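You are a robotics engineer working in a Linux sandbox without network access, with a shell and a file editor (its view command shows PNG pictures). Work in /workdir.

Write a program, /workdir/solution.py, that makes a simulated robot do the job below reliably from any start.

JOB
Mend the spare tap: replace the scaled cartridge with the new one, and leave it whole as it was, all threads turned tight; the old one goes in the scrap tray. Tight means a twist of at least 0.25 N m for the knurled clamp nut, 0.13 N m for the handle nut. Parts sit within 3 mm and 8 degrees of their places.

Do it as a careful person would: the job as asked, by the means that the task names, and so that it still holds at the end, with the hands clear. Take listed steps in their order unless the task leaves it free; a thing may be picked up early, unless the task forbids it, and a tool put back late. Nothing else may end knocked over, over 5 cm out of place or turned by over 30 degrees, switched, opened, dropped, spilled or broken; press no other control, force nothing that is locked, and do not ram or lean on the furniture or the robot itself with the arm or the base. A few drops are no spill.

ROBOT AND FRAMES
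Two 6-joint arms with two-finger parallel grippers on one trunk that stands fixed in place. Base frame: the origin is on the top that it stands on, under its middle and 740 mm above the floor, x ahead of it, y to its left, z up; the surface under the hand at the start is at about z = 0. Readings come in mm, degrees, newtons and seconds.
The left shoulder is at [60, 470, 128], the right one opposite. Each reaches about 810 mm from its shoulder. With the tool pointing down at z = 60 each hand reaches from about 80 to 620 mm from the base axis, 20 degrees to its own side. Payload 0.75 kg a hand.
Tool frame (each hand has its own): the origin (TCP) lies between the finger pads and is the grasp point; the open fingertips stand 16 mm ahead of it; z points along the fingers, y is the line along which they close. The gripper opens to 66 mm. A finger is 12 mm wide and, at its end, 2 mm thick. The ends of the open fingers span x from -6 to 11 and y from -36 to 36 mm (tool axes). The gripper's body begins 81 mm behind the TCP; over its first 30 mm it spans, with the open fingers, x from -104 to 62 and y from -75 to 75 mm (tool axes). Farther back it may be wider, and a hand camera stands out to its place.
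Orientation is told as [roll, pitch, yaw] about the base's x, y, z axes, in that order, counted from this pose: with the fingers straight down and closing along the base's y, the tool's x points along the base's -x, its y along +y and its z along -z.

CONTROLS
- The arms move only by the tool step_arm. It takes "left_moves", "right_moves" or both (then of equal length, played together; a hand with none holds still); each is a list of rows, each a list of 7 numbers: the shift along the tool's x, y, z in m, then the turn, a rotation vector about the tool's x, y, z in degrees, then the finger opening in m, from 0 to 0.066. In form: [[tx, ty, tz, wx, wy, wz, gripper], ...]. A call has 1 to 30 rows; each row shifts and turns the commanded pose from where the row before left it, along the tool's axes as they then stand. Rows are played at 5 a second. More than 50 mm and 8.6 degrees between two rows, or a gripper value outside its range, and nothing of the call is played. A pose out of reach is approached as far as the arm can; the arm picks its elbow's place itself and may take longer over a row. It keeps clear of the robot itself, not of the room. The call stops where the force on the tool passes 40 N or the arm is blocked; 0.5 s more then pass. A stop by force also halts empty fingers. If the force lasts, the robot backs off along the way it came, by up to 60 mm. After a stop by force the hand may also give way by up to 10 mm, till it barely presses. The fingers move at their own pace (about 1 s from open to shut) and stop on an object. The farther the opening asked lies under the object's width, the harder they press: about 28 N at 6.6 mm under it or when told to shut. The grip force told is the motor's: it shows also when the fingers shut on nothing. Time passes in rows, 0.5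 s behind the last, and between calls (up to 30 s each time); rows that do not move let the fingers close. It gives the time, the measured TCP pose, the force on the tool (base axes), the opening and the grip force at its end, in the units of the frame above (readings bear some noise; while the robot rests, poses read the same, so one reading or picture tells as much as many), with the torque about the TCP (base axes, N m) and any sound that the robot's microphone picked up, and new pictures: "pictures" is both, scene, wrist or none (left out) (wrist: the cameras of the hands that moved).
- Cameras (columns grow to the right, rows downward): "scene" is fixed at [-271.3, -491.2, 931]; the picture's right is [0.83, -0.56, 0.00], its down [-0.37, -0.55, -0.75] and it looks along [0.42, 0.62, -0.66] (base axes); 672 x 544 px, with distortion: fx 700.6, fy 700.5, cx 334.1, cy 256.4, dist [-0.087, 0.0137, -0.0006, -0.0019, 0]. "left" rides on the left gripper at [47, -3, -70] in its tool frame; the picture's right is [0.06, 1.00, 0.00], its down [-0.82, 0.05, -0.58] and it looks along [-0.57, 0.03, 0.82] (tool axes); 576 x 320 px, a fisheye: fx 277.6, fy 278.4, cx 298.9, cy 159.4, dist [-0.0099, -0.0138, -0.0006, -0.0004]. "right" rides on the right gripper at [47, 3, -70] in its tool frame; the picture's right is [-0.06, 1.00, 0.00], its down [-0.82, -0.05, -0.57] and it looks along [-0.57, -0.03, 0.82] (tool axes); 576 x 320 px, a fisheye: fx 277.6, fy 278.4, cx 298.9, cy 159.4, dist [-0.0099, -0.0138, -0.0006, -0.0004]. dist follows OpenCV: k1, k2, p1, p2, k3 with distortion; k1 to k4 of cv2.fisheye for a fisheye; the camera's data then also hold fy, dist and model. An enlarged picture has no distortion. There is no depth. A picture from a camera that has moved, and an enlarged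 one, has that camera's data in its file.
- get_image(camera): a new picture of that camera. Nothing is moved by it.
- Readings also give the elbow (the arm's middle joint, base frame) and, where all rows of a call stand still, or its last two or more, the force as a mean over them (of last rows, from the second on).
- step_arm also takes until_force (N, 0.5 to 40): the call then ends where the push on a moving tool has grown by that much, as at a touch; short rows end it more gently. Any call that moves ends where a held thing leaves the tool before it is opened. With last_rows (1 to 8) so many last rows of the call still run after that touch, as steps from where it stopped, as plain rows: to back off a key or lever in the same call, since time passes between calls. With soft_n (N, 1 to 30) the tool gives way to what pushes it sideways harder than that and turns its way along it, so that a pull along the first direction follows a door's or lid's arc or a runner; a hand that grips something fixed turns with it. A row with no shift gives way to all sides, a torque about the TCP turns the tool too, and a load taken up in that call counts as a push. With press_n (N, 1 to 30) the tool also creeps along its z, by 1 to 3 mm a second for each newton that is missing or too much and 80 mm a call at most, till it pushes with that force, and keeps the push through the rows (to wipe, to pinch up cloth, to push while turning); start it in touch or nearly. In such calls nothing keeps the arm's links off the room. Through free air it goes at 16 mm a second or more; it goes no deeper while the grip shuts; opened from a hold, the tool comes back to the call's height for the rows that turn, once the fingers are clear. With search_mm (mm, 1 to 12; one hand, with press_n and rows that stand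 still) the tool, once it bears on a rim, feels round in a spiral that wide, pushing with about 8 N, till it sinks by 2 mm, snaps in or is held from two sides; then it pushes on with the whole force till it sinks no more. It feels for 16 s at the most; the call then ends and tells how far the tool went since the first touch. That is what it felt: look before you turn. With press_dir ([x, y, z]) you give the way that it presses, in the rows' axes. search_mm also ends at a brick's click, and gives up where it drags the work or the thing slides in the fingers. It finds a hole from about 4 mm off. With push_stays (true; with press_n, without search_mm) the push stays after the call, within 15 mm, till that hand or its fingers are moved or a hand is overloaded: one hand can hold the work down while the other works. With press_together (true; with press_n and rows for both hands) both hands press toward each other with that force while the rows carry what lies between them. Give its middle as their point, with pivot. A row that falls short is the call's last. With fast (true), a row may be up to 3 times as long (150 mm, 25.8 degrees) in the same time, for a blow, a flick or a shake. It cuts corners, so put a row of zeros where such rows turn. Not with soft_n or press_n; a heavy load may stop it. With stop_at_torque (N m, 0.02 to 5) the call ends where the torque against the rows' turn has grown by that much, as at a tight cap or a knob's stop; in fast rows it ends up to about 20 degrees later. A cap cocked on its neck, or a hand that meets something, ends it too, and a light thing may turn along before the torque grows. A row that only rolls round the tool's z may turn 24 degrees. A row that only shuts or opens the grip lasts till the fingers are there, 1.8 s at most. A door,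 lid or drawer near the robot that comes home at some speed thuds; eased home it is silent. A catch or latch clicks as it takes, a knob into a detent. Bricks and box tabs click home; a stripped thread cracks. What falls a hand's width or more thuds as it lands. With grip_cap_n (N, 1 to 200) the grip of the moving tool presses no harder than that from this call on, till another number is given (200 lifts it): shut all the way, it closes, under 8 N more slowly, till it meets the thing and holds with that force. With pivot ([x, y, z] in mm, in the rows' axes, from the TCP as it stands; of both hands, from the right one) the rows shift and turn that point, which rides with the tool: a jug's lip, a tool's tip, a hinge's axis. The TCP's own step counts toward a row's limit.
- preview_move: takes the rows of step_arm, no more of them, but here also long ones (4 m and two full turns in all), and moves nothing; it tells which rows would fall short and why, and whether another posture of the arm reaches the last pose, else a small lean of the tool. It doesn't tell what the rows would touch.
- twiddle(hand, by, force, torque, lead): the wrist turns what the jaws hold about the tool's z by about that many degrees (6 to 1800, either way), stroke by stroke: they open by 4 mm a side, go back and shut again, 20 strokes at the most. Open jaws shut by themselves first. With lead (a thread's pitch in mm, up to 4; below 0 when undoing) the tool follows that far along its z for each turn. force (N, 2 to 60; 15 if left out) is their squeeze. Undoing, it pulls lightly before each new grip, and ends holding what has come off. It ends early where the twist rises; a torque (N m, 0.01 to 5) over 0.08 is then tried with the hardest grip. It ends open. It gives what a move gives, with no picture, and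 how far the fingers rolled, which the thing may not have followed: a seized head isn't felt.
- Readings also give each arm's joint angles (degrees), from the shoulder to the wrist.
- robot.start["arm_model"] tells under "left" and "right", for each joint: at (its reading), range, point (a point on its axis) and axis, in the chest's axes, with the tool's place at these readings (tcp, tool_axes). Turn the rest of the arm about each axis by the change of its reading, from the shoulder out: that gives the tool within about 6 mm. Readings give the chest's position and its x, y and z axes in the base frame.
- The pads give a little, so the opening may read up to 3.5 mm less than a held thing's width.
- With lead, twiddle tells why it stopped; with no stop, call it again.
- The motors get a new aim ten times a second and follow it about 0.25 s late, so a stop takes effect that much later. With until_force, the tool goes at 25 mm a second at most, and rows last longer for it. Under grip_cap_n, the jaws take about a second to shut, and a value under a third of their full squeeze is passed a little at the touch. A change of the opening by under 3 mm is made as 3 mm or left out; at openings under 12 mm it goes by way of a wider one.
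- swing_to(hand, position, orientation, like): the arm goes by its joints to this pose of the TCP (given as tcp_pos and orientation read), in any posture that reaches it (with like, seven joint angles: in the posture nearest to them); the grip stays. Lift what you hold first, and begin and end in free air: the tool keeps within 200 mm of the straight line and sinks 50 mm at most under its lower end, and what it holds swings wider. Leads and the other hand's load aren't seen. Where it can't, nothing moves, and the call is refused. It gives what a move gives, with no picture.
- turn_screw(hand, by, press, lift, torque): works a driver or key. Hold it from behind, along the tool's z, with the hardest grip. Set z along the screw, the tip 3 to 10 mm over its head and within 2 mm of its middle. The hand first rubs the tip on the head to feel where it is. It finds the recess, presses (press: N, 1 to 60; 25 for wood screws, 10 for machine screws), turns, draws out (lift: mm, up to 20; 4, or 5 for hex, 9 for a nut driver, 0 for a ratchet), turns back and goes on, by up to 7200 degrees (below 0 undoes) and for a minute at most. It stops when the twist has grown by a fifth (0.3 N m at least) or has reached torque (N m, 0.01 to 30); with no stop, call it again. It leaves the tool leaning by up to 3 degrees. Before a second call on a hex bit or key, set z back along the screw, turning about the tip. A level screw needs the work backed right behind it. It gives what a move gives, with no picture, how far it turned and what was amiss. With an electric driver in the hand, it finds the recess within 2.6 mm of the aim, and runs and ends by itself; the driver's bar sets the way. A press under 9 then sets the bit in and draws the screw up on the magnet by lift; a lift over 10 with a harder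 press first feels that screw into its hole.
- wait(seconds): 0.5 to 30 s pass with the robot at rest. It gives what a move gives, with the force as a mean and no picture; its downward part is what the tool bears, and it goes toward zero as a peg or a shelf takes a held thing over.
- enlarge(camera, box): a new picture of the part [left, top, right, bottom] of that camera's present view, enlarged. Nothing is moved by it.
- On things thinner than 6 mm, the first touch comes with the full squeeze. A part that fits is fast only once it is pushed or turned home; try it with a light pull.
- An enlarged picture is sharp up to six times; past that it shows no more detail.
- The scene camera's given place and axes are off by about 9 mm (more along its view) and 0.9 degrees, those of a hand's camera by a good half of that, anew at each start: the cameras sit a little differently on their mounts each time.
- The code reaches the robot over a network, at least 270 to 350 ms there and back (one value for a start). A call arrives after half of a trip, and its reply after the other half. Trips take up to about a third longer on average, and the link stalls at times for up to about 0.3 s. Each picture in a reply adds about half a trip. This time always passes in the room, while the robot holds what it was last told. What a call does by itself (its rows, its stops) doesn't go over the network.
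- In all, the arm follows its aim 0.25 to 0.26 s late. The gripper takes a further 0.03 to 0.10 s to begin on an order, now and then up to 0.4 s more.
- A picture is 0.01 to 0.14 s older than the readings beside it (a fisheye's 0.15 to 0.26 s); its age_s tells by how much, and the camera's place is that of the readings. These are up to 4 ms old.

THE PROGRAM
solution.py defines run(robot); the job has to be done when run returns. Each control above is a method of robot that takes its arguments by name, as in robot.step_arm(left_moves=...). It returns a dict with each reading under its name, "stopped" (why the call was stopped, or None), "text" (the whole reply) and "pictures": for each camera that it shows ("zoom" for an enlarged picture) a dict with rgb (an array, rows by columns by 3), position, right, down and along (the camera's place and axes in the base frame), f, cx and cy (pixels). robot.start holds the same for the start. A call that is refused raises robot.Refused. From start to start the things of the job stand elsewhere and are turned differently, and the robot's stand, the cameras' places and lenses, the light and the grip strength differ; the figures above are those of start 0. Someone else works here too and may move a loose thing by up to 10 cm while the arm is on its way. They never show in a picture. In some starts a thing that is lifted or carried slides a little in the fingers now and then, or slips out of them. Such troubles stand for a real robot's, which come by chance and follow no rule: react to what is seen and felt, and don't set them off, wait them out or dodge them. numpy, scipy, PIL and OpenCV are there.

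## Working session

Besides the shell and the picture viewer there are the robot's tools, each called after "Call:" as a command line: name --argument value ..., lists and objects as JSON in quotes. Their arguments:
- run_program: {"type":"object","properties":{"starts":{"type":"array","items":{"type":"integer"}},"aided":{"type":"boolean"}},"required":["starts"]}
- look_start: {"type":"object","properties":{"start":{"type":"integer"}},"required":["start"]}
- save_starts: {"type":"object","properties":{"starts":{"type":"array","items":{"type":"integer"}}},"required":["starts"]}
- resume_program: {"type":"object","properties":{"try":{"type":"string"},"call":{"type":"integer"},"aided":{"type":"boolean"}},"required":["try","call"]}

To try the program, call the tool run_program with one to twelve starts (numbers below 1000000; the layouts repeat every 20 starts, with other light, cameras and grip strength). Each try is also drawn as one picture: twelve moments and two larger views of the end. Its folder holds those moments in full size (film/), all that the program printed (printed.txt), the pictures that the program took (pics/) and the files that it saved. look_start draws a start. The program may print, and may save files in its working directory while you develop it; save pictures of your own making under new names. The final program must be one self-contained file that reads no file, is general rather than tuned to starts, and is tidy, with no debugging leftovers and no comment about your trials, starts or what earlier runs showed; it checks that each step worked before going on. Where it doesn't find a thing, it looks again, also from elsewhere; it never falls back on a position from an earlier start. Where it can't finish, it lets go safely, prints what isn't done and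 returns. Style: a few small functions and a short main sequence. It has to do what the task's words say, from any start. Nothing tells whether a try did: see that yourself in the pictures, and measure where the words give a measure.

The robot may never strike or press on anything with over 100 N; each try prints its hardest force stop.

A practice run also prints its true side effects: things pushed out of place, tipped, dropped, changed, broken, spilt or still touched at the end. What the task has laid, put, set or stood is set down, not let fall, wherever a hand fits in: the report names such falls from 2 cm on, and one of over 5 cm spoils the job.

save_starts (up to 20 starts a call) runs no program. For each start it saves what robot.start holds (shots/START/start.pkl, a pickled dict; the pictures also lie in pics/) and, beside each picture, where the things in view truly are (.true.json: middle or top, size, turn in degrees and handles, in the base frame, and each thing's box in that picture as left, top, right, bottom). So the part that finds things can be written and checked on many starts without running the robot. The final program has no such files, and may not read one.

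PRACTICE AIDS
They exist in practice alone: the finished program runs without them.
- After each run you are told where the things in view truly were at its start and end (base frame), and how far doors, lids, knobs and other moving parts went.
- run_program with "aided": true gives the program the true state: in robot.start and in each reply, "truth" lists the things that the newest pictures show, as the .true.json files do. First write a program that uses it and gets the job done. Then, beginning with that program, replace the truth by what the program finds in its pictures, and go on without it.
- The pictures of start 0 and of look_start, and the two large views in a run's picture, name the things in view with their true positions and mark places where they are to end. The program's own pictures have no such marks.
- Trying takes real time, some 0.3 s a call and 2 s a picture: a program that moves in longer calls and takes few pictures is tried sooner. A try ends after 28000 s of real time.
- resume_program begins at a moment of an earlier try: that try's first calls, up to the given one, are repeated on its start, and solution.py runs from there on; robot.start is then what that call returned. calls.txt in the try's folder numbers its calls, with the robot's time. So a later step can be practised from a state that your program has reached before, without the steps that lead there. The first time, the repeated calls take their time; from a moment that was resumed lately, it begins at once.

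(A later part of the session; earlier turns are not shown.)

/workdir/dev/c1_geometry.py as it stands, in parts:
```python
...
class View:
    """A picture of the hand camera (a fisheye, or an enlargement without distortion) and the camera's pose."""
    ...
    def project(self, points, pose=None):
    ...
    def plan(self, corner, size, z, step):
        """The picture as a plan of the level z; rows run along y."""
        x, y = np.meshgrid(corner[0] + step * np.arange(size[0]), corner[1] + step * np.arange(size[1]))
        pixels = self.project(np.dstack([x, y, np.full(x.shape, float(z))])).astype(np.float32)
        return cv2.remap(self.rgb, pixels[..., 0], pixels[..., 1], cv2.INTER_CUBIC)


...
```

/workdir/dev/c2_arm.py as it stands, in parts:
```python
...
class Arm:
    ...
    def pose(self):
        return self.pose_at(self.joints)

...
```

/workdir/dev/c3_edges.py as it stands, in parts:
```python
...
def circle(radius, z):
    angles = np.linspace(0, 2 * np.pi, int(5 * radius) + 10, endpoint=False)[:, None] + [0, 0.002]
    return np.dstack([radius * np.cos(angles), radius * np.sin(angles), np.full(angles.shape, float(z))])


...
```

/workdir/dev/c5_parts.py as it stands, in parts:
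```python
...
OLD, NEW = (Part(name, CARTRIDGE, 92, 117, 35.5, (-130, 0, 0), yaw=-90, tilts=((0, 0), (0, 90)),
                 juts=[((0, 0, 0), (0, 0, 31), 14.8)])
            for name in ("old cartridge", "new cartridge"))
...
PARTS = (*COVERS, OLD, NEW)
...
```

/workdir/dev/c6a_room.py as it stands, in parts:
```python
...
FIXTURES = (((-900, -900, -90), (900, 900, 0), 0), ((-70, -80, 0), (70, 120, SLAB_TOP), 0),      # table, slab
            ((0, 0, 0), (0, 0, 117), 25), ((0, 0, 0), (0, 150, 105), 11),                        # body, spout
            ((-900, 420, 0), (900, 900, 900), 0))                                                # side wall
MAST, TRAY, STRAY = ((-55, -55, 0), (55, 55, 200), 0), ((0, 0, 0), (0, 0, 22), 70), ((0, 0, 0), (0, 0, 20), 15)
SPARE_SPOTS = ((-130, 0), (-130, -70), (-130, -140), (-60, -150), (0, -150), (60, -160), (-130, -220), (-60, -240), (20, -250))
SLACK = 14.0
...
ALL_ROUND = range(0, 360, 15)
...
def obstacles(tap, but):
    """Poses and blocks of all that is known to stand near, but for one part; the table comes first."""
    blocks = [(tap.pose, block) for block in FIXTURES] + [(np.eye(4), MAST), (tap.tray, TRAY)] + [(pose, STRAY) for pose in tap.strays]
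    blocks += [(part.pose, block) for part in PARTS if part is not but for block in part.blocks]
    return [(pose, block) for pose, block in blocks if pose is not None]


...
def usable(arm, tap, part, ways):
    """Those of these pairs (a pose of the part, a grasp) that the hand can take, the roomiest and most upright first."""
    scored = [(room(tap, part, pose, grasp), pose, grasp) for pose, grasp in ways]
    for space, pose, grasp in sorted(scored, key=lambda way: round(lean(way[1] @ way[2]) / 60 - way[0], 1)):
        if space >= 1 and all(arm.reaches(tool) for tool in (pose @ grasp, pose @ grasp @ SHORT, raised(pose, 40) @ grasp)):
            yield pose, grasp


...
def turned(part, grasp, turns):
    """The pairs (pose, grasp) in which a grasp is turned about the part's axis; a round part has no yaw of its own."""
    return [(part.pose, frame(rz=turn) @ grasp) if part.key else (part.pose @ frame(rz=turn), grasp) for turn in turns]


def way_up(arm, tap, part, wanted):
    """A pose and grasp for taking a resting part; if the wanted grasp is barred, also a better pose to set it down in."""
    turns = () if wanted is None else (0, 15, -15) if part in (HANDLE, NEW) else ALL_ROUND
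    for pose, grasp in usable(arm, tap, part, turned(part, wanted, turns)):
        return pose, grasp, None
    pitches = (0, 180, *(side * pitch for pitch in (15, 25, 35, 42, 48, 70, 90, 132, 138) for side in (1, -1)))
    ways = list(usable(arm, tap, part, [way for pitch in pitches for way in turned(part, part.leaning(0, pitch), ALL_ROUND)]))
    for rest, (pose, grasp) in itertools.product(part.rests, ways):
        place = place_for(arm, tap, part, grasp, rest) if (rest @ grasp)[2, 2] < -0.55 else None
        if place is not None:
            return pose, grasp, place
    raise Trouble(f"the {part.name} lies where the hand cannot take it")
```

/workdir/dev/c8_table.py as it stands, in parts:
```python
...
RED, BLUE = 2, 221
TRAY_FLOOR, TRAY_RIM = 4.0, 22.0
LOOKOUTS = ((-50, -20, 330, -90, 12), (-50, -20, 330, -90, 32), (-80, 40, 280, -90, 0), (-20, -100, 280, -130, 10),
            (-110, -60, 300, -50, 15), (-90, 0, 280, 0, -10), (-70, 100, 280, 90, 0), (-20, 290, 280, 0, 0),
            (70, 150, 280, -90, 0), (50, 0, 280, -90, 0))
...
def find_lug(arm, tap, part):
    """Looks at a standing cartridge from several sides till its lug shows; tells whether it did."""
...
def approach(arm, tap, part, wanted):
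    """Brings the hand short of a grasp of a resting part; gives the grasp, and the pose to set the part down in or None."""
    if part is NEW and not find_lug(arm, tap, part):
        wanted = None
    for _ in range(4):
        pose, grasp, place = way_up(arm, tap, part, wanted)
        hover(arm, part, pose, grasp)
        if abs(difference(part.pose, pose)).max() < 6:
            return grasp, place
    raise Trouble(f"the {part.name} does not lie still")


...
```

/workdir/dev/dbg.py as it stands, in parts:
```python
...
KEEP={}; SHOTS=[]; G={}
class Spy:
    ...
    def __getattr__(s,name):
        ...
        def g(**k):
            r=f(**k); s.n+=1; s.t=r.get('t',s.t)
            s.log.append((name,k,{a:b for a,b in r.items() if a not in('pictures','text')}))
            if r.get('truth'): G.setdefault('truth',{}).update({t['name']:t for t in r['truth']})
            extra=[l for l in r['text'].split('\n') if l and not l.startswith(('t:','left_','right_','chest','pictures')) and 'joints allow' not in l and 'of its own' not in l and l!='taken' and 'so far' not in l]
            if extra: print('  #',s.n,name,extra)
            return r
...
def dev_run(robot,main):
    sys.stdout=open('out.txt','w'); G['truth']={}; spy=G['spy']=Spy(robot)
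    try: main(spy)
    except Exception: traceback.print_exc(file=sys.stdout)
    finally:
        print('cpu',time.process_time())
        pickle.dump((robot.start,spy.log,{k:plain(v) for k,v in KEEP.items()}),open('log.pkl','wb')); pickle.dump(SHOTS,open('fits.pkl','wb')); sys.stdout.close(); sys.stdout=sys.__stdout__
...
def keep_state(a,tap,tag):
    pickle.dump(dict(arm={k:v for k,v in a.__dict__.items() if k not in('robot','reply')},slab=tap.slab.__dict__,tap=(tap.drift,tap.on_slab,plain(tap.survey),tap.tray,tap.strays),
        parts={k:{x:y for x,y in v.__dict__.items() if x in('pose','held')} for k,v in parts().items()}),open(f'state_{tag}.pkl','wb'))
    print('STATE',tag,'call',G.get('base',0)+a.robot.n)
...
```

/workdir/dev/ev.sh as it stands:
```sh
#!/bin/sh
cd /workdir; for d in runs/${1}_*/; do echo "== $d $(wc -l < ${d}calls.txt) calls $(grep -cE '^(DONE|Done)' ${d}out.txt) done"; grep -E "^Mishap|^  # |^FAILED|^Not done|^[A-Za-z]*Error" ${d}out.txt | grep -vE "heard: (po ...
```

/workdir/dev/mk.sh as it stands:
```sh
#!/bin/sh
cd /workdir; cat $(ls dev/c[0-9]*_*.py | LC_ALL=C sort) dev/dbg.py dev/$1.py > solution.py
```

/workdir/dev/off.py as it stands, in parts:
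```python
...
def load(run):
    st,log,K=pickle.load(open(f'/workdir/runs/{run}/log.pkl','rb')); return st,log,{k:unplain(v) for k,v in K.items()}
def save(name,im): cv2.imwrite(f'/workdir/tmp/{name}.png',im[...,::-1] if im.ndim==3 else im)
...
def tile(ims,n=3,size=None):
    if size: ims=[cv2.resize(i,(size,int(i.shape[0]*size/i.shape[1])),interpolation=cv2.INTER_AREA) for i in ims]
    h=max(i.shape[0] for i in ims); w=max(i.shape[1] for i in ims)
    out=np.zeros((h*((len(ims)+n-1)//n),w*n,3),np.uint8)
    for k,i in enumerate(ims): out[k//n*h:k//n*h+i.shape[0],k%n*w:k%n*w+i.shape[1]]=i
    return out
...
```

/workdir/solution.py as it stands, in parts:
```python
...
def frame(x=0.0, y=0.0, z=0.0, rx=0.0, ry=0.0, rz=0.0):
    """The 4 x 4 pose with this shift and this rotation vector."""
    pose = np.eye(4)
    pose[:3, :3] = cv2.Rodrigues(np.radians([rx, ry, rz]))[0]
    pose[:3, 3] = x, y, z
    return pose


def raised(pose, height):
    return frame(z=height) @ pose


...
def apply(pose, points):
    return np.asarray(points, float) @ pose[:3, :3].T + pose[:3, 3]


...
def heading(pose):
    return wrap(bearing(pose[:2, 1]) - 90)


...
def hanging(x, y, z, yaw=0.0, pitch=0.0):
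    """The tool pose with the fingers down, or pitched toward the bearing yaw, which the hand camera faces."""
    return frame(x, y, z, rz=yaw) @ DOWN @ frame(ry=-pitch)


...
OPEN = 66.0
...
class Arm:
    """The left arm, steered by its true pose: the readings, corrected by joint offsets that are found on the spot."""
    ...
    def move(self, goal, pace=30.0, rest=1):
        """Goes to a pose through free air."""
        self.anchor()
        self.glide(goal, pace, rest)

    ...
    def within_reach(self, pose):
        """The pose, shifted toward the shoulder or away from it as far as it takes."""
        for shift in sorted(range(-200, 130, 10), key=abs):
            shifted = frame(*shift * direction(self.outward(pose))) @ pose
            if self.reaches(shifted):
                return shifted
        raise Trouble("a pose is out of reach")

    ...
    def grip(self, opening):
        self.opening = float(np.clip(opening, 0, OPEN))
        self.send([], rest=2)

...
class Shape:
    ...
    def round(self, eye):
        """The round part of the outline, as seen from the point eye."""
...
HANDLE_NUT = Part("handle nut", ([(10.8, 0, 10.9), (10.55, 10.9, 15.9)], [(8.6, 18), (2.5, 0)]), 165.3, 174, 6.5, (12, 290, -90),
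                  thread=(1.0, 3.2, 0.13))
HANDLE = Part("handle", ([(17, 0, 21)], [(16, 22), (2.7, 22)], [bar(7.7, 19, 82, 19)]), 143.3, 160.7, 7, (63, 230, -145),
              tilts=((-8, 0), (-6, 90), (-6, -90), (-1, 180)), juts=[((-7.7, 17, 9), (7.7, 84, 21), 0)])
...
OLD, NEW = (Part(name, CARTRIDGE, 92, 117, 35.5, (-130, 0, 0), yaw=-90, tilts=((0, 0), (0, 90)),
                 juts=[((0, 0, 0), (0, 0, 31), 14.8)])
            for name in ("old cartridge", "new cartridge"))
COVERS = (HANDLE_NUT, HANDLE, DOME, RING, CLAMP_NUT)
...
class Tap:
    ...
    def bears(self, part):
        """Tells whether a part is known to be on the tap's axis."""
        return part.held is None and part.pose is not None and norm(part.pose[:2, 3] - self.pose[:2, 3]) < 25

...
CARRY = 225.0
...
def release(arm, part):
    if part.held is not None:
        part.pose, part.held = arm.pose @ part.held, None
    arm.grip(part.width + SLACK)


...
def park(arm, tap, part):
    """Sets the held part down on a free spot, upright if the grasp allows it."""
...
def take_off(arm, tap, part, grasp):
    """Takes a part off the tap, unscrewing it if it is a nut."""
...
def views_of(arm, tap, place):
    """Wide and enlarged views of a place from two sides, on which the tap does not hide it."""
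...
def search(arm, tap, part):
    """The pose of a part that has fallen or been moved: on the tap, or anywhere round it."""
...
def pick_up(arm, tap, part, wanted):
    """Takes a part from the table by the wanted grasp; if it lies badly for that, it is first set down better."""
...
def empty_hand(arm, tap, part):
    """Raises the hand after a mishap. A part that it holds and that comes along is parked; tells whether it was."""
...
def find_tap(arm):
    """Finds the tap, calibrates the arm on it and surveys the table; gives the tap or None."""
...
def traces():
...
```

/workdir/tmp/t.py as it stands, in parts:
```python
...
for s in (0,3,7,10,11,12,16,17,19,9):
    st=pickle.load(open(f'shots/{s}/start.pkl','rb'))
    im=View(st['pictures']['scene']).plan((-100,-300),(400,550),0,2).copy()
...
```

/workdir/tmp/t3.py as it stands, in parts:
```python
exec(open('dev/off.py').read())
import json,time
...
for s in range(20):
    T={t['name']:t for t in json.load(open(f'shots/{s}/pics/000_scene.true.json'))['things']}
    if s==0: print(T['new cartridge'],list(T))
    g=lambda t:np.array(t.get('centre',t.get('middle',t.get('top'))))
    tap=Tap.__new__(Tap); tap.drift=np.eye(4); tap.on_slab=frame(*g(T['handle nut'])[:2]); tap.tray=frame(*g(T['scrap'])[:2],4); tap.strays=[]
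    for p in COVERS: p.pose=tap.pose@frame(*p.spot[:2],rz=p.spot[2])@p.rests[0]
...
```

View /workdir/start0/pics/000_scene.png

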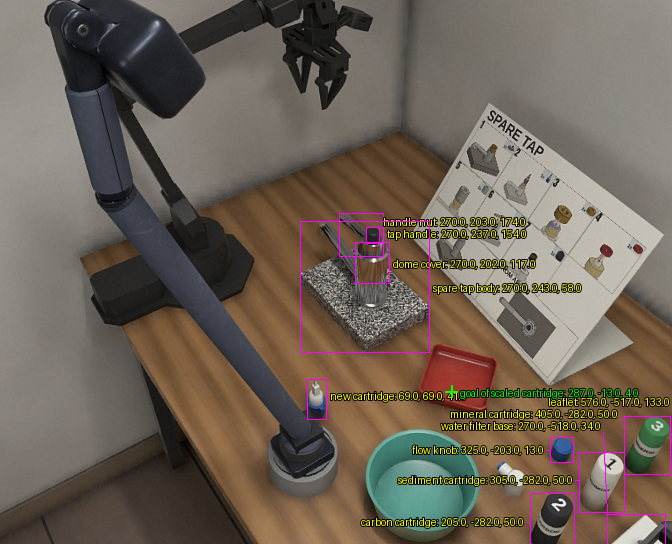

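```bash
cd /workdir && cat > tmp/t4.py <<'E'
exec(open('dev/off.py').read())
import json
ims=[]
for s in range(20):
    st=pickle.load(open(f'shots/{s}/start.pkl','rb')); v=View(st['pictures']['scene'])
    T={t['name']:t for t in json.load(open(f'shots/{s}/pics/000_scene.true.json'))['things']}
    tx,ty=T['handle nut']['centre'][:2]
    L=dict(v.lens); L.pop('dist'); v.lens=L
    im=v.plan((tx-330,ty-480),(300,420),0,2.0).copy()
    for x,y in SPARE_SPOTS: cv2.circle(im,(int((x+330)/2),int((y+480)/2)),12,(255,255,0),1)
    cv2.putText(im,str(s),(5,25),0,0.8,(255,255,255),2)
    ims.append(im[:330])
save('a',tile(ims,5))
print(v.project([[0,0,z] for z in (0,100,200,400,600)]))
E
rm -f tmp/a.png; python3 tmp/t4.py
```

```text
[[228.24 409.81]
 [219.2  395.17]
 [208.47 377.79]
 [179.61 331.05]
 [133.55 256.43]]
```

View /workdir/tmp/a.png

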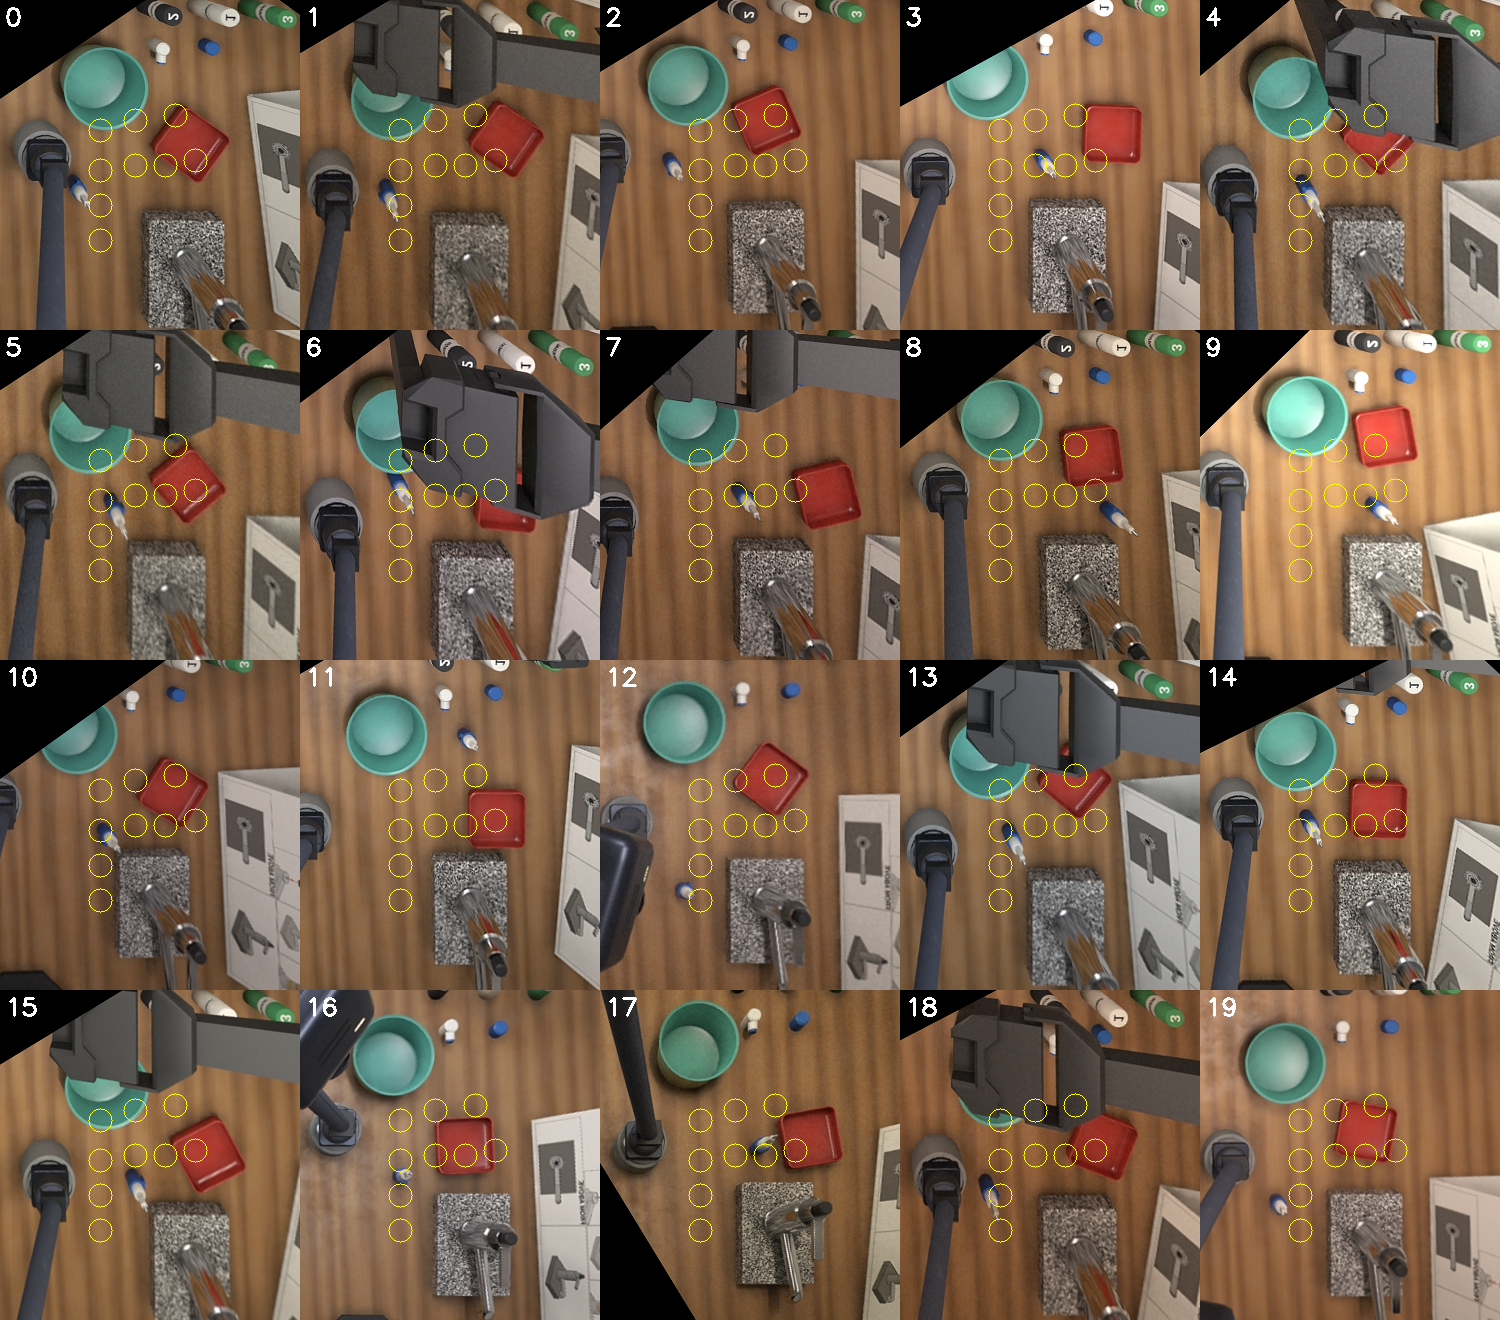

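```bash
cd /workdir && python3 - <<'E'
p='dev/c6a_room.py'; s=open(p).read()
s=s.replace("MAST, TRAY, STRAY = ((-55, -55, 0), (55, 55, 200), 0), ((0, 0, 0), (0, 0, 22), 70), ((0, 0, 0), (0, 0, 20), 15)",
"MAST = (((0, 0, 0), (0, 0, 150), 55), ((0, 0, 0), (0, 0, 900), 35))\nTRAY, STRAY = ((0, 0, 0), (0, 0, 22), 70), ((0, 0, 0), (0, 0, 20), 15)")
s=s.replace(", (60, -160), (-130, -220), (-60, -240), (20, -250))",", (60, -160), (-90, -110))")
s=s.replace("""    blocks = [(tap.pose, block) for block in FIXTURES] + [(np.eye(4), MAST), (tap.tray, TRAY)] + [(pose, STRAY) for pose in tap.strays]
    blocks += [(part.pose, block) for part in PARTS if part is not but for block in part.blocks]
    return [(pose, block) for pose, block in blocks if pose is not None]
""","""    things = [(tap.pose, FIXTURES), (np.eye(4), MAST), (tap.tray, [TRAY]), *((pose, [STRAY]) for pose in tap.strays),
              *((part.pose, part.blocks) for part in PARTS if part is not but)]
    return [(pose, block) for pose, blocks in things if pose is not None for block in blocks]
""")
open(p,'w').write(s)
E
python3 tmp/t3.py | cut -c1-130 | grep -v lookouts | tail -20; sh dev/mk.sh e10
```

```text
0 [69. 69.] ['0:L25/y45/r2.5>[-128    1]', '0:L25/y45/r2.5>[-128   -1]', '0:L25/y45/r2.5>[-129    2]', '0:L25/y45/r2.5>[-129   -2]
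1 [110.  24.] ['0:L14/y14/r2.5>[-128    1]', '0:L14/y14/r2.5>[-129   -1]', '0:L14/y14/r2.5>[-130   -2]', '0:L14/y15/r2.5>[-128   -
2 [136.  37.] ['0:L0/y15/r2.5>[-130   -2]', '1:L0/y14/r2.5>[-130   -2]', '1:L0/y15/r2.5>[-130   -2]', '1:ok'] 0.6s
3 [224. -13.] ['6:ok'] 0.0s
4 [154.  23.] ['2:L0/y-15/r2.5>[-130   -2]', '2:ok', '3:L0/y-90/r2.5>[-130   -2]', '3:ok', '4:ok'] 0.7s
5 [170.  42.] ['5:ok', '6:ok'] 0.0s
6 [128. -53.] ['1:L0/y-30/r2.3>[-129   -1]', '1:L0/y-30/r2.3>[-130   -2]', '2:L0/y-30/r2.3>[-130   -2]', '2:ok'] 0.9s
7 [264. -24.] ['6:ok'] 0.0s
8 [340.  70.] ['6:ok'] 0.0s
9 [312.  60.] ['6:ok'] 0.0s
10 [228.  84.] ['6:ok'] 0.0s
11 [ 317. -165.] ['0:L35/y120/r2.5>[-128   -1]', '0:L35/y120/r2.5>[-129   -2]', '0:L35/y120/r2.5>[-130   -2]', '0:L35/y135/r2.5>[-
12 [116. 133.] ['4:ok', '5:ok', '6:ok'] 0.0s
13 [165.  -1.] ['3:L0/y-90/r2.5>[-130   -2]', '3:ok', '4:ok', '5:ok'] 0.0s
14 [148.  34.] ['2:L0/y0/r2.5>[-130   -2]', '2:ok', '3:L0/y-75/r2.5>[-130   -2]', '3:ok', '4:ok'] 0.7s
15 [171.  22.] ['4:L0/y-30/r2.5>[-130   -2]', '4:ok', '5:ok', '6:ok'] 0.8s
16 [135.  90.] ['3:L0/y-45/r2.5>[-130   -2]', '3:L0/y-75/r2.5>[-130   -2]', '3:ok', '4:ok', '5:ok'] 0.7s
17 [244.  -3.] ['6:ok'] 0.0s
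18 [101.  46.] ['0:L14/y29/r2.2>[-130   -2]', '0:L14/y30/r2.2>[-128    1]', '0:L14/y30/r2.2>[-128   -1]', '0:L14/y30/r2.2>[-129   
19 [100.  96.] ['0:L0/y45/r2.5>[-130   -2]', '1:L0/y45/r2.5>[-130   -2]', '1:ok'] 0.5s
```

```bash
cd /workdir && python3 - <<'E'
import re
p='dev/c6a_room.py'; s=open(p).read()
s=re.sub(r"SPARE_SPOTS = .*","SPARE_SPOTS = ((-130, 0), (-130, 65), (-115, -65), (-60, -150), (0, -150), (60, -160))",s)
open(p,'w').write(s)
p='dev/c8_table.py'; s=open(p).read()
s=s.replace('''    if part is NEW and not find_lug(arm, tap, part):''','''    if part is NEW and (norm(part.pose[:2, 3]) < NEAR_MAST or not find_lug(arm, tap, part)):''')
s=s.replace("TRAY_FLOOR, TRAY_RIM = 4.0, 22.0\n","TRAY_FLOOR, TRAY_RIM = 4.0, 22.0\nNEAR_MAST = 170.0\n")
open(p,'w').write(s)
E
sh dev/mk.sh e10
```

```text
(no output)
```

Call:
run_program --starts '[1,2,11,5]' --aided true

```text
start 1: the program ran to its end; ended at 1433 s after 813 calls; force stops 0; side effects: none; picture: runs/033_start1/film.png
truly, at the start (base frame, mm): new cartridge middle [110.0, 24.0, 41.0], turned -101.0 degrees; tap handle middle [270.0, 187.0, 154.0], turned -180.0 degrees; dome cover middle [270.0, 152.0, 117.0], turned 180.0 degrees; handle nut middle [270.0, 153.0, 174.0], turned -180.0 degrees; scrap top [343.0, -82.0, 4.0], turned -56.0 degrees; sediment cartridge middle [305.0, -332.0, 50.0], turned -90.0 degrees; water filter base middle [270.0, -568.0, 34.0], turned -90.0 degrees; spare tap body middle [270.0, 193.0, 58.0], turned 180.0 degrees; carbon cartridge middle [205.0, -332.0, 50.0], turned -90.0 degrees; mineral cartridge middle [405.0, -332.0, 50.0], turned -90.0 degrees; housing seal middle [405.0, -477.0, 19.0], turned -90.0 degrees; housing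 seal middle [405.0, -567.0, 19.0], turned -90.0 degrees; seal rest middle [405.0, -567.0, 8.0], turned -90.0 degrees; leaflet middle [555.0, 132.0, 133.0], turned -85.0 degrees; leaflet middle [576.0, -567.0, 133.0], turned -90.0 degrees; housing seal middle [405.0, -658.0, 19.0], turned -90.0 degrees
truly, at the end (base frame, mm): tap handle middle [271.0, 186.0, 154.0], turned 179.0 degrees; dome cover middle [270.0, 152.0, 117.0], turned -91.0 degrees; handle nut middle [270.0, 152.0, 174.0], turned -34.0 degrees; scaled cartridge middle [338.0, -77.0, 45.0], turned 178.0 degrees; scrap top [343.0, -82.0, 4.0], turned -56.0 degrees; spare tap body middle [270.0, 193.0, 58.0], turned 180.0 degrees; sediment cartridge middle [305.0, -332.0, 50.0], turned -90.0 degrees; leaflet middle [555.0, 132.0, 133.0], turned -85.0 degrees; water filter base middle [270.0, -568.0, 34.0], turned -90.0 degrees; carbon cartridge middle [205.0, -332.0, 50.0], turned -90.0 degrees; scrap tray middle [343.0, -82.0, 11.0], turned -56.0 degrees; mineral cartridge middle [405.0, -332.0, 50.0], turned -90.0 degrees; housing seal middle [405.0, -477.0, 19.0], turned -90.0 degrees; housing seal middle [405.0, -567.0, 19.0], turned -90.0 degrees; seal rest middle [405.0, -567.0, 8.0], turned -90.0 degrees; leaflet middle [576.0, -567.0, 133.0], turned -90.0 degrees

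start 2: the program ran to its end; ended at 1384 s after 813 calls; force stops 0; side effects: none; picture: runs/033_start2/film.png
truly, at the start (base frame, mm): new cartridge middle [136.0, 37.0, 41.0], turned -163.0 degrees; tap handle middle [320.0, 237.0, 154.0], turned -180.0 degrees; dome cover middle [320.0, 202.0, 117.0], turned 180.0 degrees; handle nut middle [320.0, 203.0, 174.0], turned -180.0 degrees; scrap top [327.0, -46.0, 4.0], turned -112.0 degrees; water filter base middle [320.0, -518.0, 34.0], turned -90.0 degrees; spare tap body middle [320.0, 243.0, 58.0], turned 180.0 degrees; carbon cartridge middle [255.0, -282.0, 50.0], turned -90.0 degrees; sediment cartridge middle [355.0, -282.0, 50.0], turned -90.0 degrees; housing seal middle [455.0, -427.0, 19.0], turned -90.0 degrees; housing seal middle [455.0, -517.0, 19.0], turned -90.0 degrees; seal rest middle [455.0, -517.0, 8.0], turned -90.0 degrees; mineral cartridge middle [455.0, -282.0, 50.0], turned -90.0 degrees; housing seal middle [455.0, -607.0, 19.0], turned -90.0 degrees; leaflet middle [626.0, -517.0, 133.0], turned -90.0 degrees; leaflet middle [607.0, 255.0, 133.0], turned -89.0 degrees
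truly, at the end (base frame, mm): tap handle middle [321.0, 237.0, 154.0], turned 179.0 degrees; dome cover middle [320.0, 202.0, 117.0], turned -89.0 degrees; handle nut middle [320.0, 202.0, 174.0], turned -25.0 degrees; scaled cartridge middle [323.0, -42.0, 45.0], turned 178.0 degrees; scrap top [327.0, -47.0, 4.0], turned -112.0 degrees; spare tap body middle [320.0, 243.0, 58.0], turned 180.0 degrees; water filter base middle [320.0, -518.0, 34.0], turned -90.0 degrees; leaflet middle [607.0, 255.0, 133.0], turned -89.0 degrees; scrap tray middle [327.0, -47.0, 11.0], turned -112.0 degrees; carbon cartridge middle [255.0, -282.0, 50.0], turned -90.0 degrees; sediment cartridge middle [355.0, -282.0, 50.0], turned -90.0 degrees; housing seal middle [455.0, -427.0, 19.0], turned -90.0 degrees; housing seal middle [455.0, -517.0, 19.0], turned -90.0 degrees; seal rest middle [455.0, -517.0, 8.0], turned -90.0 degrees; mineral cartridge middle [455.0, -282.0, 50.0], turned -90.0 degrees; housing seal middle [455.0, -607.0, 19.0], turned -90.0 degrees

start 11: the program ran to its end; ended at 1572 s after 907 calls; force stops 0; side effects: none; picture: runs/033_start11/film.png
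truly, at the start (base frame, mm): new cartridge middle [317.0, -165.0, 41.0], turned -58.0 degrees; tap handle middle [320.0, 187.0, 154.0], turned -180.0 degrees; dome cover middle [320.0, 152.0, 117.0], turned 180.0 degrees; handle nut middle [320.0, 153.0, 174.0], turned -180.0 degrees; scrap top [377.0, -1.0, 4.0], turned -89.0 degrees; spare tap body middle [320.0, 193.0, 58.0], turned 180.0 degrees; carbon cartridge middle [255.0, -332.0, 50.0], turned -90.0 degrees; sediment cartridge middle [355.0, -332.0, 50.0], turned -90.0 degrees; water filter base middle [320.0, -568.0, 34.0], turned -90.0 degrees; housing seal middle [455.0, -477.0, 19.0], turned -90.0 degrees; mineral cartridge middle [455.0, -332.0, 50.0], turned -90.0 degrees; housing seal middle [455.0, -567.0, 19.0], turned -90.0 degrees; seal rest middle [455.0, -567.0, 8.0], turned -90.0 degrees; inlet elbow middle [275.0, -244.0, 18.0], turned -90.0 degrees; flow knob middle [375.0, -253.0, 13.0], turned -90.0 degrees; scrap tray middle [377.0, -1.0, 11.0], turned -89.0 degrees
truly, at the end (base frame, mm): tap handle middle [321.0, 187.0, 154.0], turned 179.0 degrees; dome cover middle [320.0, 152.0, 117.0], turned -89.0 degrees; handle nut middle [320.0, 152.0, 174.0], turned -22.0 degrees; scaled cartridge middle [376.0, 5.0, 45.0], turned -175.0 degrees; scrap top [378.0, -1.0, 4.0], turned -89.0 degrees; spare tap body middle [320.0, 193.0, 58.0], turned 180.0 degrees; scrap tray middle [378.0, -1.0, 11.0], turned -89.0 degrees; carbon cartridge middle [255.0, -332.0, 50.0], turned -90.0 degrees; sediment cartridge middle [355.0, -332.0, 50.0], turned -90.0 degrees; water filter base middle [320.0, -568.0, 34.0], turned -90.0 degrees; leaflet middle [610.0, 75.0, 133.0], turned -85.0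 degrees; housing seal middle [455.0, -477.0, 19.0], turned -90.0 degrees; mineral cartridge middle [455.0, -332.0, 50.0], turned -90.0 degrees; housing seal middle [455.0, -567.0, 19.0], turned -90.0 degrees; seal rest middle [455.0, -567.0, 8.0], turned -90.0 degrees; inlet elbow middle [275.0, -244.0, 18.0], turned -90.0 degrees

start 5: the program ran to its end; ended at 1410 s after 802 calls; force stops 0; side effects: none; picture: runs/033_start5/film.png
truly, at the start (base frame, mm): new cartridge middle [170.0, 42.0, 41.0], turned 70.0 degrees; tap handle middle [270.0, 237.0, 154.0], turned -180.0 degrees; dome cover middle [270.0, 202.0, 117.0], turned 180.0 degrees; handle nut middle [270.0, 203.0, 174.0], turned -180.0 degrees; scrap top [314.0, -1.0, 4.0], turned -40.0 degrees; water filter base middle [270.0, -518.0, 34.0], turned -90.0 degrees; spare tap body middle [270.0, 243.0, 58.0], turned 180.0 degrees; housing seal middle [405.0, -427.0, 19.0], turned -90.0 degrees; housing seal middle [405.0, -517.0, 19.0], turned -90.0 degrees; sediment cartridge middle [305.0, -282.0, 50.0], turned -90.0 degrees; seal rest middle [405.0, -517.0, 8.0], turned -90.0 degrees; carbon cartridge middle [205.0, -282.0, 50.0], turned -90.0 degrees; leaflet middle [531.0, 283.0, 133.0], turned -89.0 degrees; mineral cartridge middle [405.0, -282.0, 50.0], turned -90.0 degrees; housing seal middle [405.0, -607.0, 19.0], turned -90.0 degrees; leaflet middle [576.0, -517.0, 133.0], turned -90.0 degrees
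truly, at the end (base frame, mm): tap handle middle [271.0, 237.0, 154.0], turned 179.0 degrees; dome cover middle [270.0, 202.0, 117.0], turned -90.0 degrees; handle nut middle [270.0, 202.0, 174.0], turned -25.0 degrees; scaled cartridge middle [312.0, 1.0, 45.0], turned 178.0 degrees; scrap top [314.0, -1.0, 4.0], turned -40.0 degrees; spare tap body middle [270.0, 243.0, 58.0], turned 180.0 degrees; scrap tray middle [314.0, -1.0, 11.0], turned -40.0 degrees; leaflet middle [531.0, 283.0, 133.0], turned -89.0 degrees; water filter base middle [270.0, -518.0, 34.0], turned -90.0 degrees; housing seal middle [405.0, -427.0, 19.0], turned -90.0 degrees; housing seal middle [405.0, -517.0, 19.0], turned -90.0 degrees; sediment cartridge middle [305.0, -282.0, 50.0], turned -90.0 degrees; seal rest middle [405.0, -517.0, 8.0], turned -90.0 degrees; carbon cartridge middle [205.0, -282.0, 50.0], turned -90.0 degrees; mineral cartridge middle [405.0, -282.0, 50.0], turned -90.0 degrees; housing seal middle [405.0, -607.0, 19.0], turned -90.0 degrees
```

```bash
cd /workdir; sh dev/ev.sh 033; for s in 1 2 5 11; do echo $s; grep -E "^offsets|^cpu" runs/033_start$s/out.txt; grep -E "^ *fit " runs/033_start$s/out.txt | awk '{print $NF}' | sort -n | head -8 | tr '\n' ' '; echo; done; grep -vE "so far|roll|sight" runs/033_start11/out.txt | sed -n '/STATE scrap/,/STATE refit new/p' | cut -c1-170 | head -50
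```

```text
== runs/033_start1/ 813 calls 1 done
== runs/033_start11/ 907 calls 1 done
== runs/033_start2/ 813 calls 1 done
== runs/033_start5/ 802 calls 1 done
1
offsets [ 0.   -0.08 -0.24  7.25 -1.61  1.51] slab 32.79352361433927 535 NEW True tray True
cpu 77.997407996
0.17 0.42 0.62 0.64 0.64 0.67 0.68 0.71 
2
offsets [ 0.   -0.06  0.07 -0.55 -1.37 -1.18] slab 33.6827814259493 618 NEW True tray True
cpu 80.072727983
0.18 0.43 0.61 0.65 0.67 0.67 0.68 0.70 
5
offsets [ 0.    0.12 -0.01 -1.26  1.19 -0.93] slab 33.45377738543307 601 NEW True tray True
cpu 83.39137489
0.14 0.15 0.15 0.49 0.61 0.61 0.62 0.63 
11
offsets [ 0.    0.07  0.1   1.3  -1.18  0.05] slab 33.334425312510135 655 NEW True tray True
cpu 84.036494062
0.40 0.53 0.57 0.58 0.58 0.59 0.61 0.61 
STATE scrap old cartridge call 379
 find_lug new cartridge -> False n 379 t 699
 way_up -> ([ 318.54 -166.22    0.23   -0.01    0.    120.91], [   8.87    0.     48.16   -0.   -145.     -0.  ], [194.03 152.3   -0.44   0.11  -0.03  88.95]) n 379 t 699
  fit 9 new cartridge off [-2.62 -0.4   1.46 -0.25 -0.04  0.19] share 0.74
 close_on -> None n 396 t 734
    fit 10 new cartridge off [-1.57  0.69  3.07  5.53  0.43 -7.64] share 0.53
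  inspect new cartridge -> True n 402 t 756
  sink -> 4.30 n 410 t 768
    fit 11 new cartridge off [-2.72  0.05  3.57 -1.76 -1.67  1.94] share 0.67
  inspect new cartridge -> True n 411 t 768
 set_down -> None n 415 t 776
   fit 12 new cartridge off [ 1.26 -0.66  2.06 -0.46  0.3  -1.15] share 0.68
  lug_side -> 0 n 419 t 784
 find_lug new cartridge -> True n 419 t 784
 way_up -> ([196.8  148.16   1.33   0.57  -0.42  85.06], [  0.     0.    51.5  127.28 127.28   0.  ], None) n 419 t 784
  fit 13 new cartridge off [ 0.69  1.15 -0.05 -0.67 -0.54 -0.35] share 0.73
 close_on -> None n 435 t 812
pick_up -> None n 436 t 814
   fit 14 new cartridge off [ 0.19  0.56  1.9  -0.1   0.14 -5.18] share 0.68
 inspect new cartridge -> True n 440 t 822
   fit 15 new cartridge off [ 0.02 -0.02 -0.03 -0.04 -0.02  0.95] share 0.70
 inspect new cartridge -> False n 448 t 832
 sink -> -0.10 n 465 t 855
   fit 16 new cartridge off [-0.07 -0.    0.16  0.05  0.3  -0.91] share 0.70
 inspect new cartridge -> False n 466 t 855
put_on new cartridge -> None n 468 t 860
  fit 17 new cartridge off [ -0.09  -0.41 -10.67   0.59   0.05   0.23] share 0.59
seen_on_tap new cartridge -> [321.15 149.58  93.14   0.64   0.12  -0.76] n 475 t 874
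STATE refit new cartridge call 475
```

```bash
cd /workdir && python3 - <<'E'
p='dev/c6a_room.py'; s=open(p).read()
s=s.replace('''    turns = () if wanted is None else (0, 15, -15) if part in (HANDLE, NEW) else ALL_ROUND
    for pose, grasp in usable(arm, tap, part, turned(part, wanted, turns)):
        return pose, grasp, None
''','''    for turns in () if wanted is None else ([0], (15, -15) if part in (HANDLE, NEW) else ALL_ROUND):
        for pose, grasp in usable(arm, tap, part, turned(part, wanted, turns)):
            return pose, grasp, None
''')
open(p,'w').write(s)
E
sed -n '1,/^job=run/p' dev/e10.py | grep -v '^job=run' > dev/tr.py
cat > dev/e10.py <<'E'
job=run
def main(robot):
    traces(); job(robot)
def run(robot): dev_run(robot,main)
E
cat > dev/mk.sh <<'E'
#!/bin/sh
cd /workdir; cat $(ls dev/c[0-9]*_*.py | LC_ALL=C sort) dev/dbg.py dev/tr.py dev/$1.py > solution.py
E
cat >> dev/tr.py <<'E'
NAMES={'handle nut':'handle nut','handle':'tap handle','dome cover':'dome cover','stop ring':'stop ring','clamp nut':'clamp nut','old cartridge':'scaled cartridge','new cartridge':'new cartridge'}
def truth_of(a,part):
    for cam in ('scene','left'):
        for t in a.robot.get_image(camera=cam).get('truth',[]):
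            if t['name'].endswith(NAMES[part.name]): return t
def rel_truth(a,tap,part,tag):
    t=truth_of(a,part)
    if t is None: print('TRUTH',tag,part.name,'not in view'); return None
    rel=np.array(t['centre'])-[*G['t0'][:2],0]; print('TRUTH',tag,part.name,rel,'tilt',t['tilt'],'yaw',t['yaw']); return rel,t
def believed(tap,part,tag):
    p=inv(tap.pose)@part.pose; print('MINE ',tag,part.name,(p@part.middle)[:3,3],'tilt %.0f'%np.degrees(np.arccos(p[2,2].clip(-1,1))),'yaw %.0f'%heading(p))
E
cat > dev/e11.py <<'E'
def main(robot):
    traces(); a=Arm(robot); tap=find_tap(a); KEEP['survey']=tap.survey; KEEP['T0']=tap.pose
    G['t0']=np.array(truth_of(a,HANDLE_NUT)['centre']); print('tap',G['t0'],'NEW',NEW.pose is not None,'tray',tap.tray is not None); keep_state(a,tap,'cal')
    rng=np.random.default_rng(int(abs(robot.start['left_tcp_pos'][0]*10+robot.start['left_tcp_pos'][2]*1000)))
    for part in (*COVERS,OLD):
      try:
        for k in range(3):
            if not tap.bears(part): break
            take_off(a,tap,part,part.grasp)
            if k==0 and rng.random()<0.6:
                z=rng.uniform(min(part.mouth,176),CARRY-part.grasp[2,3]); a.move(tap.pose@frame(*rng.uniform(-1.5,1.5,2),z)@part.grasp,rest=2); print('DROP',part.name,'on axis from',round(z)); release(a,part)
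            else:
                x,y=[(rng.uniform(-30,30),rng.uniform(20,140)),(rng.uniform(-20,30),rng.uniform(130,280)),(rng.uniform(-90,40),rng.uniform(-110,-40))][rng.choice(3,p=[.5,.35,.15])]
                a.move(a.within_reach(tap.pose@hanging(x,y,CARRY,rng.uniform(-60,90))),rest=2); print('DROP',part.name,'at',round(x),round(y)); release(a,part)
            a.grip(OPEN); a.robot.wait(seconds=5); a.move(raised(a.pose,CARRY-a.pose[2,3])); r=rel_truth(a,tap,part,'fell'); keep_state(a,tap,'dropped %s %d'%(part.name,k))
            KEEP.setdefault('drops',[]).append([part.name,r,len(KEEP.get('changed',[])),len(KEEP.get('recognise',[])),len(SHOTS),tap.pose,part.pose])
            try: part.pose=search(a,tap,part); believed(tap,part,'found'); rel_truth(a,tap,part,'found')
            except Trouble:
                r=r or rel_truth(a,tap,part,'missed')
                if r is None: part.pose=None; raise
                place=frame(*apply(tap.pose,r[0])[:2]); V=list(views_of(a,tap,place)); KEEP.setdefault('missed',[]).append([part.name,tap.pose,place,[v[0] for v in V],[v[1] for v in V]])
                part.pose=frame(*apply(tap.pose,r[0]))@inv(part.middle)
                if not tap.bears(part): raise
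        pick_up(a,tap,part,part.grasp); park(a,tap,part); believed(tap,part,'parked'); rel_truth(a,tap,part,'parked')
      except (Trouble,robot.Refused) as e:
        print('Mishap',part.name,e)
        try: empty_hand(a,tap,part)
        except Trouble as e: print('Mishap',e); release(a,part); a.grip(OPEN)
        if tap.bears(part): break
    print('DONE')
def run(robot): dev_run(robot,main)
E
sh dev/mk.sh e11; grep -h "truth" runs/032_start14/out.txt | head -8 | cut -c1-160
```

```text
   truth {'name': 'new cartridge', 'centre': [139.0, 192.0, 219.0], 'yaw': -118.0, 'tilt': 2, 'foot_top_z': [178.0, 260.0]}
   truth {'name': 'stop ring', 'centre': [256.0, 449.0, 5.0], 'yaw': 89.0, 'tilt': 0, 'foot_top_z': [0.0, 10.0]}
   truth {'name': 'tap handle', 'centre': [335.0, 426.0, 9.0], 'yaw': 33.0, 'tilt': 8, 'foot_top_z': [-9.0, 26.0]}
   truth {'name': 'knurled clamp nut', 'centre': [252.0, 532.0, 11.0], 'yaw': -98.0, 'tilt': 0, 'foot_top_z': [0.0, 21.0]}
   truth {'name': 'dome cover', 'centre': [320.0, 533.0, 25.0], 'yaw': 90.0, 'tilt': 0, 'foot_top_z': [0.0, 51.0]}
   truth {'name': 'scaled cartridge', 'centre': [287.0, 14.0, 45.0], 'yaw': 176.0, 'tilt': 0, 'foot_top_z': [4.0, 85.0]}
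   truth {'name': 'spare tap body', 'centre': [270.0, 243.0, 58.0], 'yaw': 180.0, 'tilt': 0, 'foot_top_z': [0.0, 116.0]}
   truth {'name': 'sediment cartridge', 'centre': [305.0, -282.0, 50.0], 'yaw': -90.0, 'tilt': 0, 'foot_top_z': [0.0, 100.0]}
```

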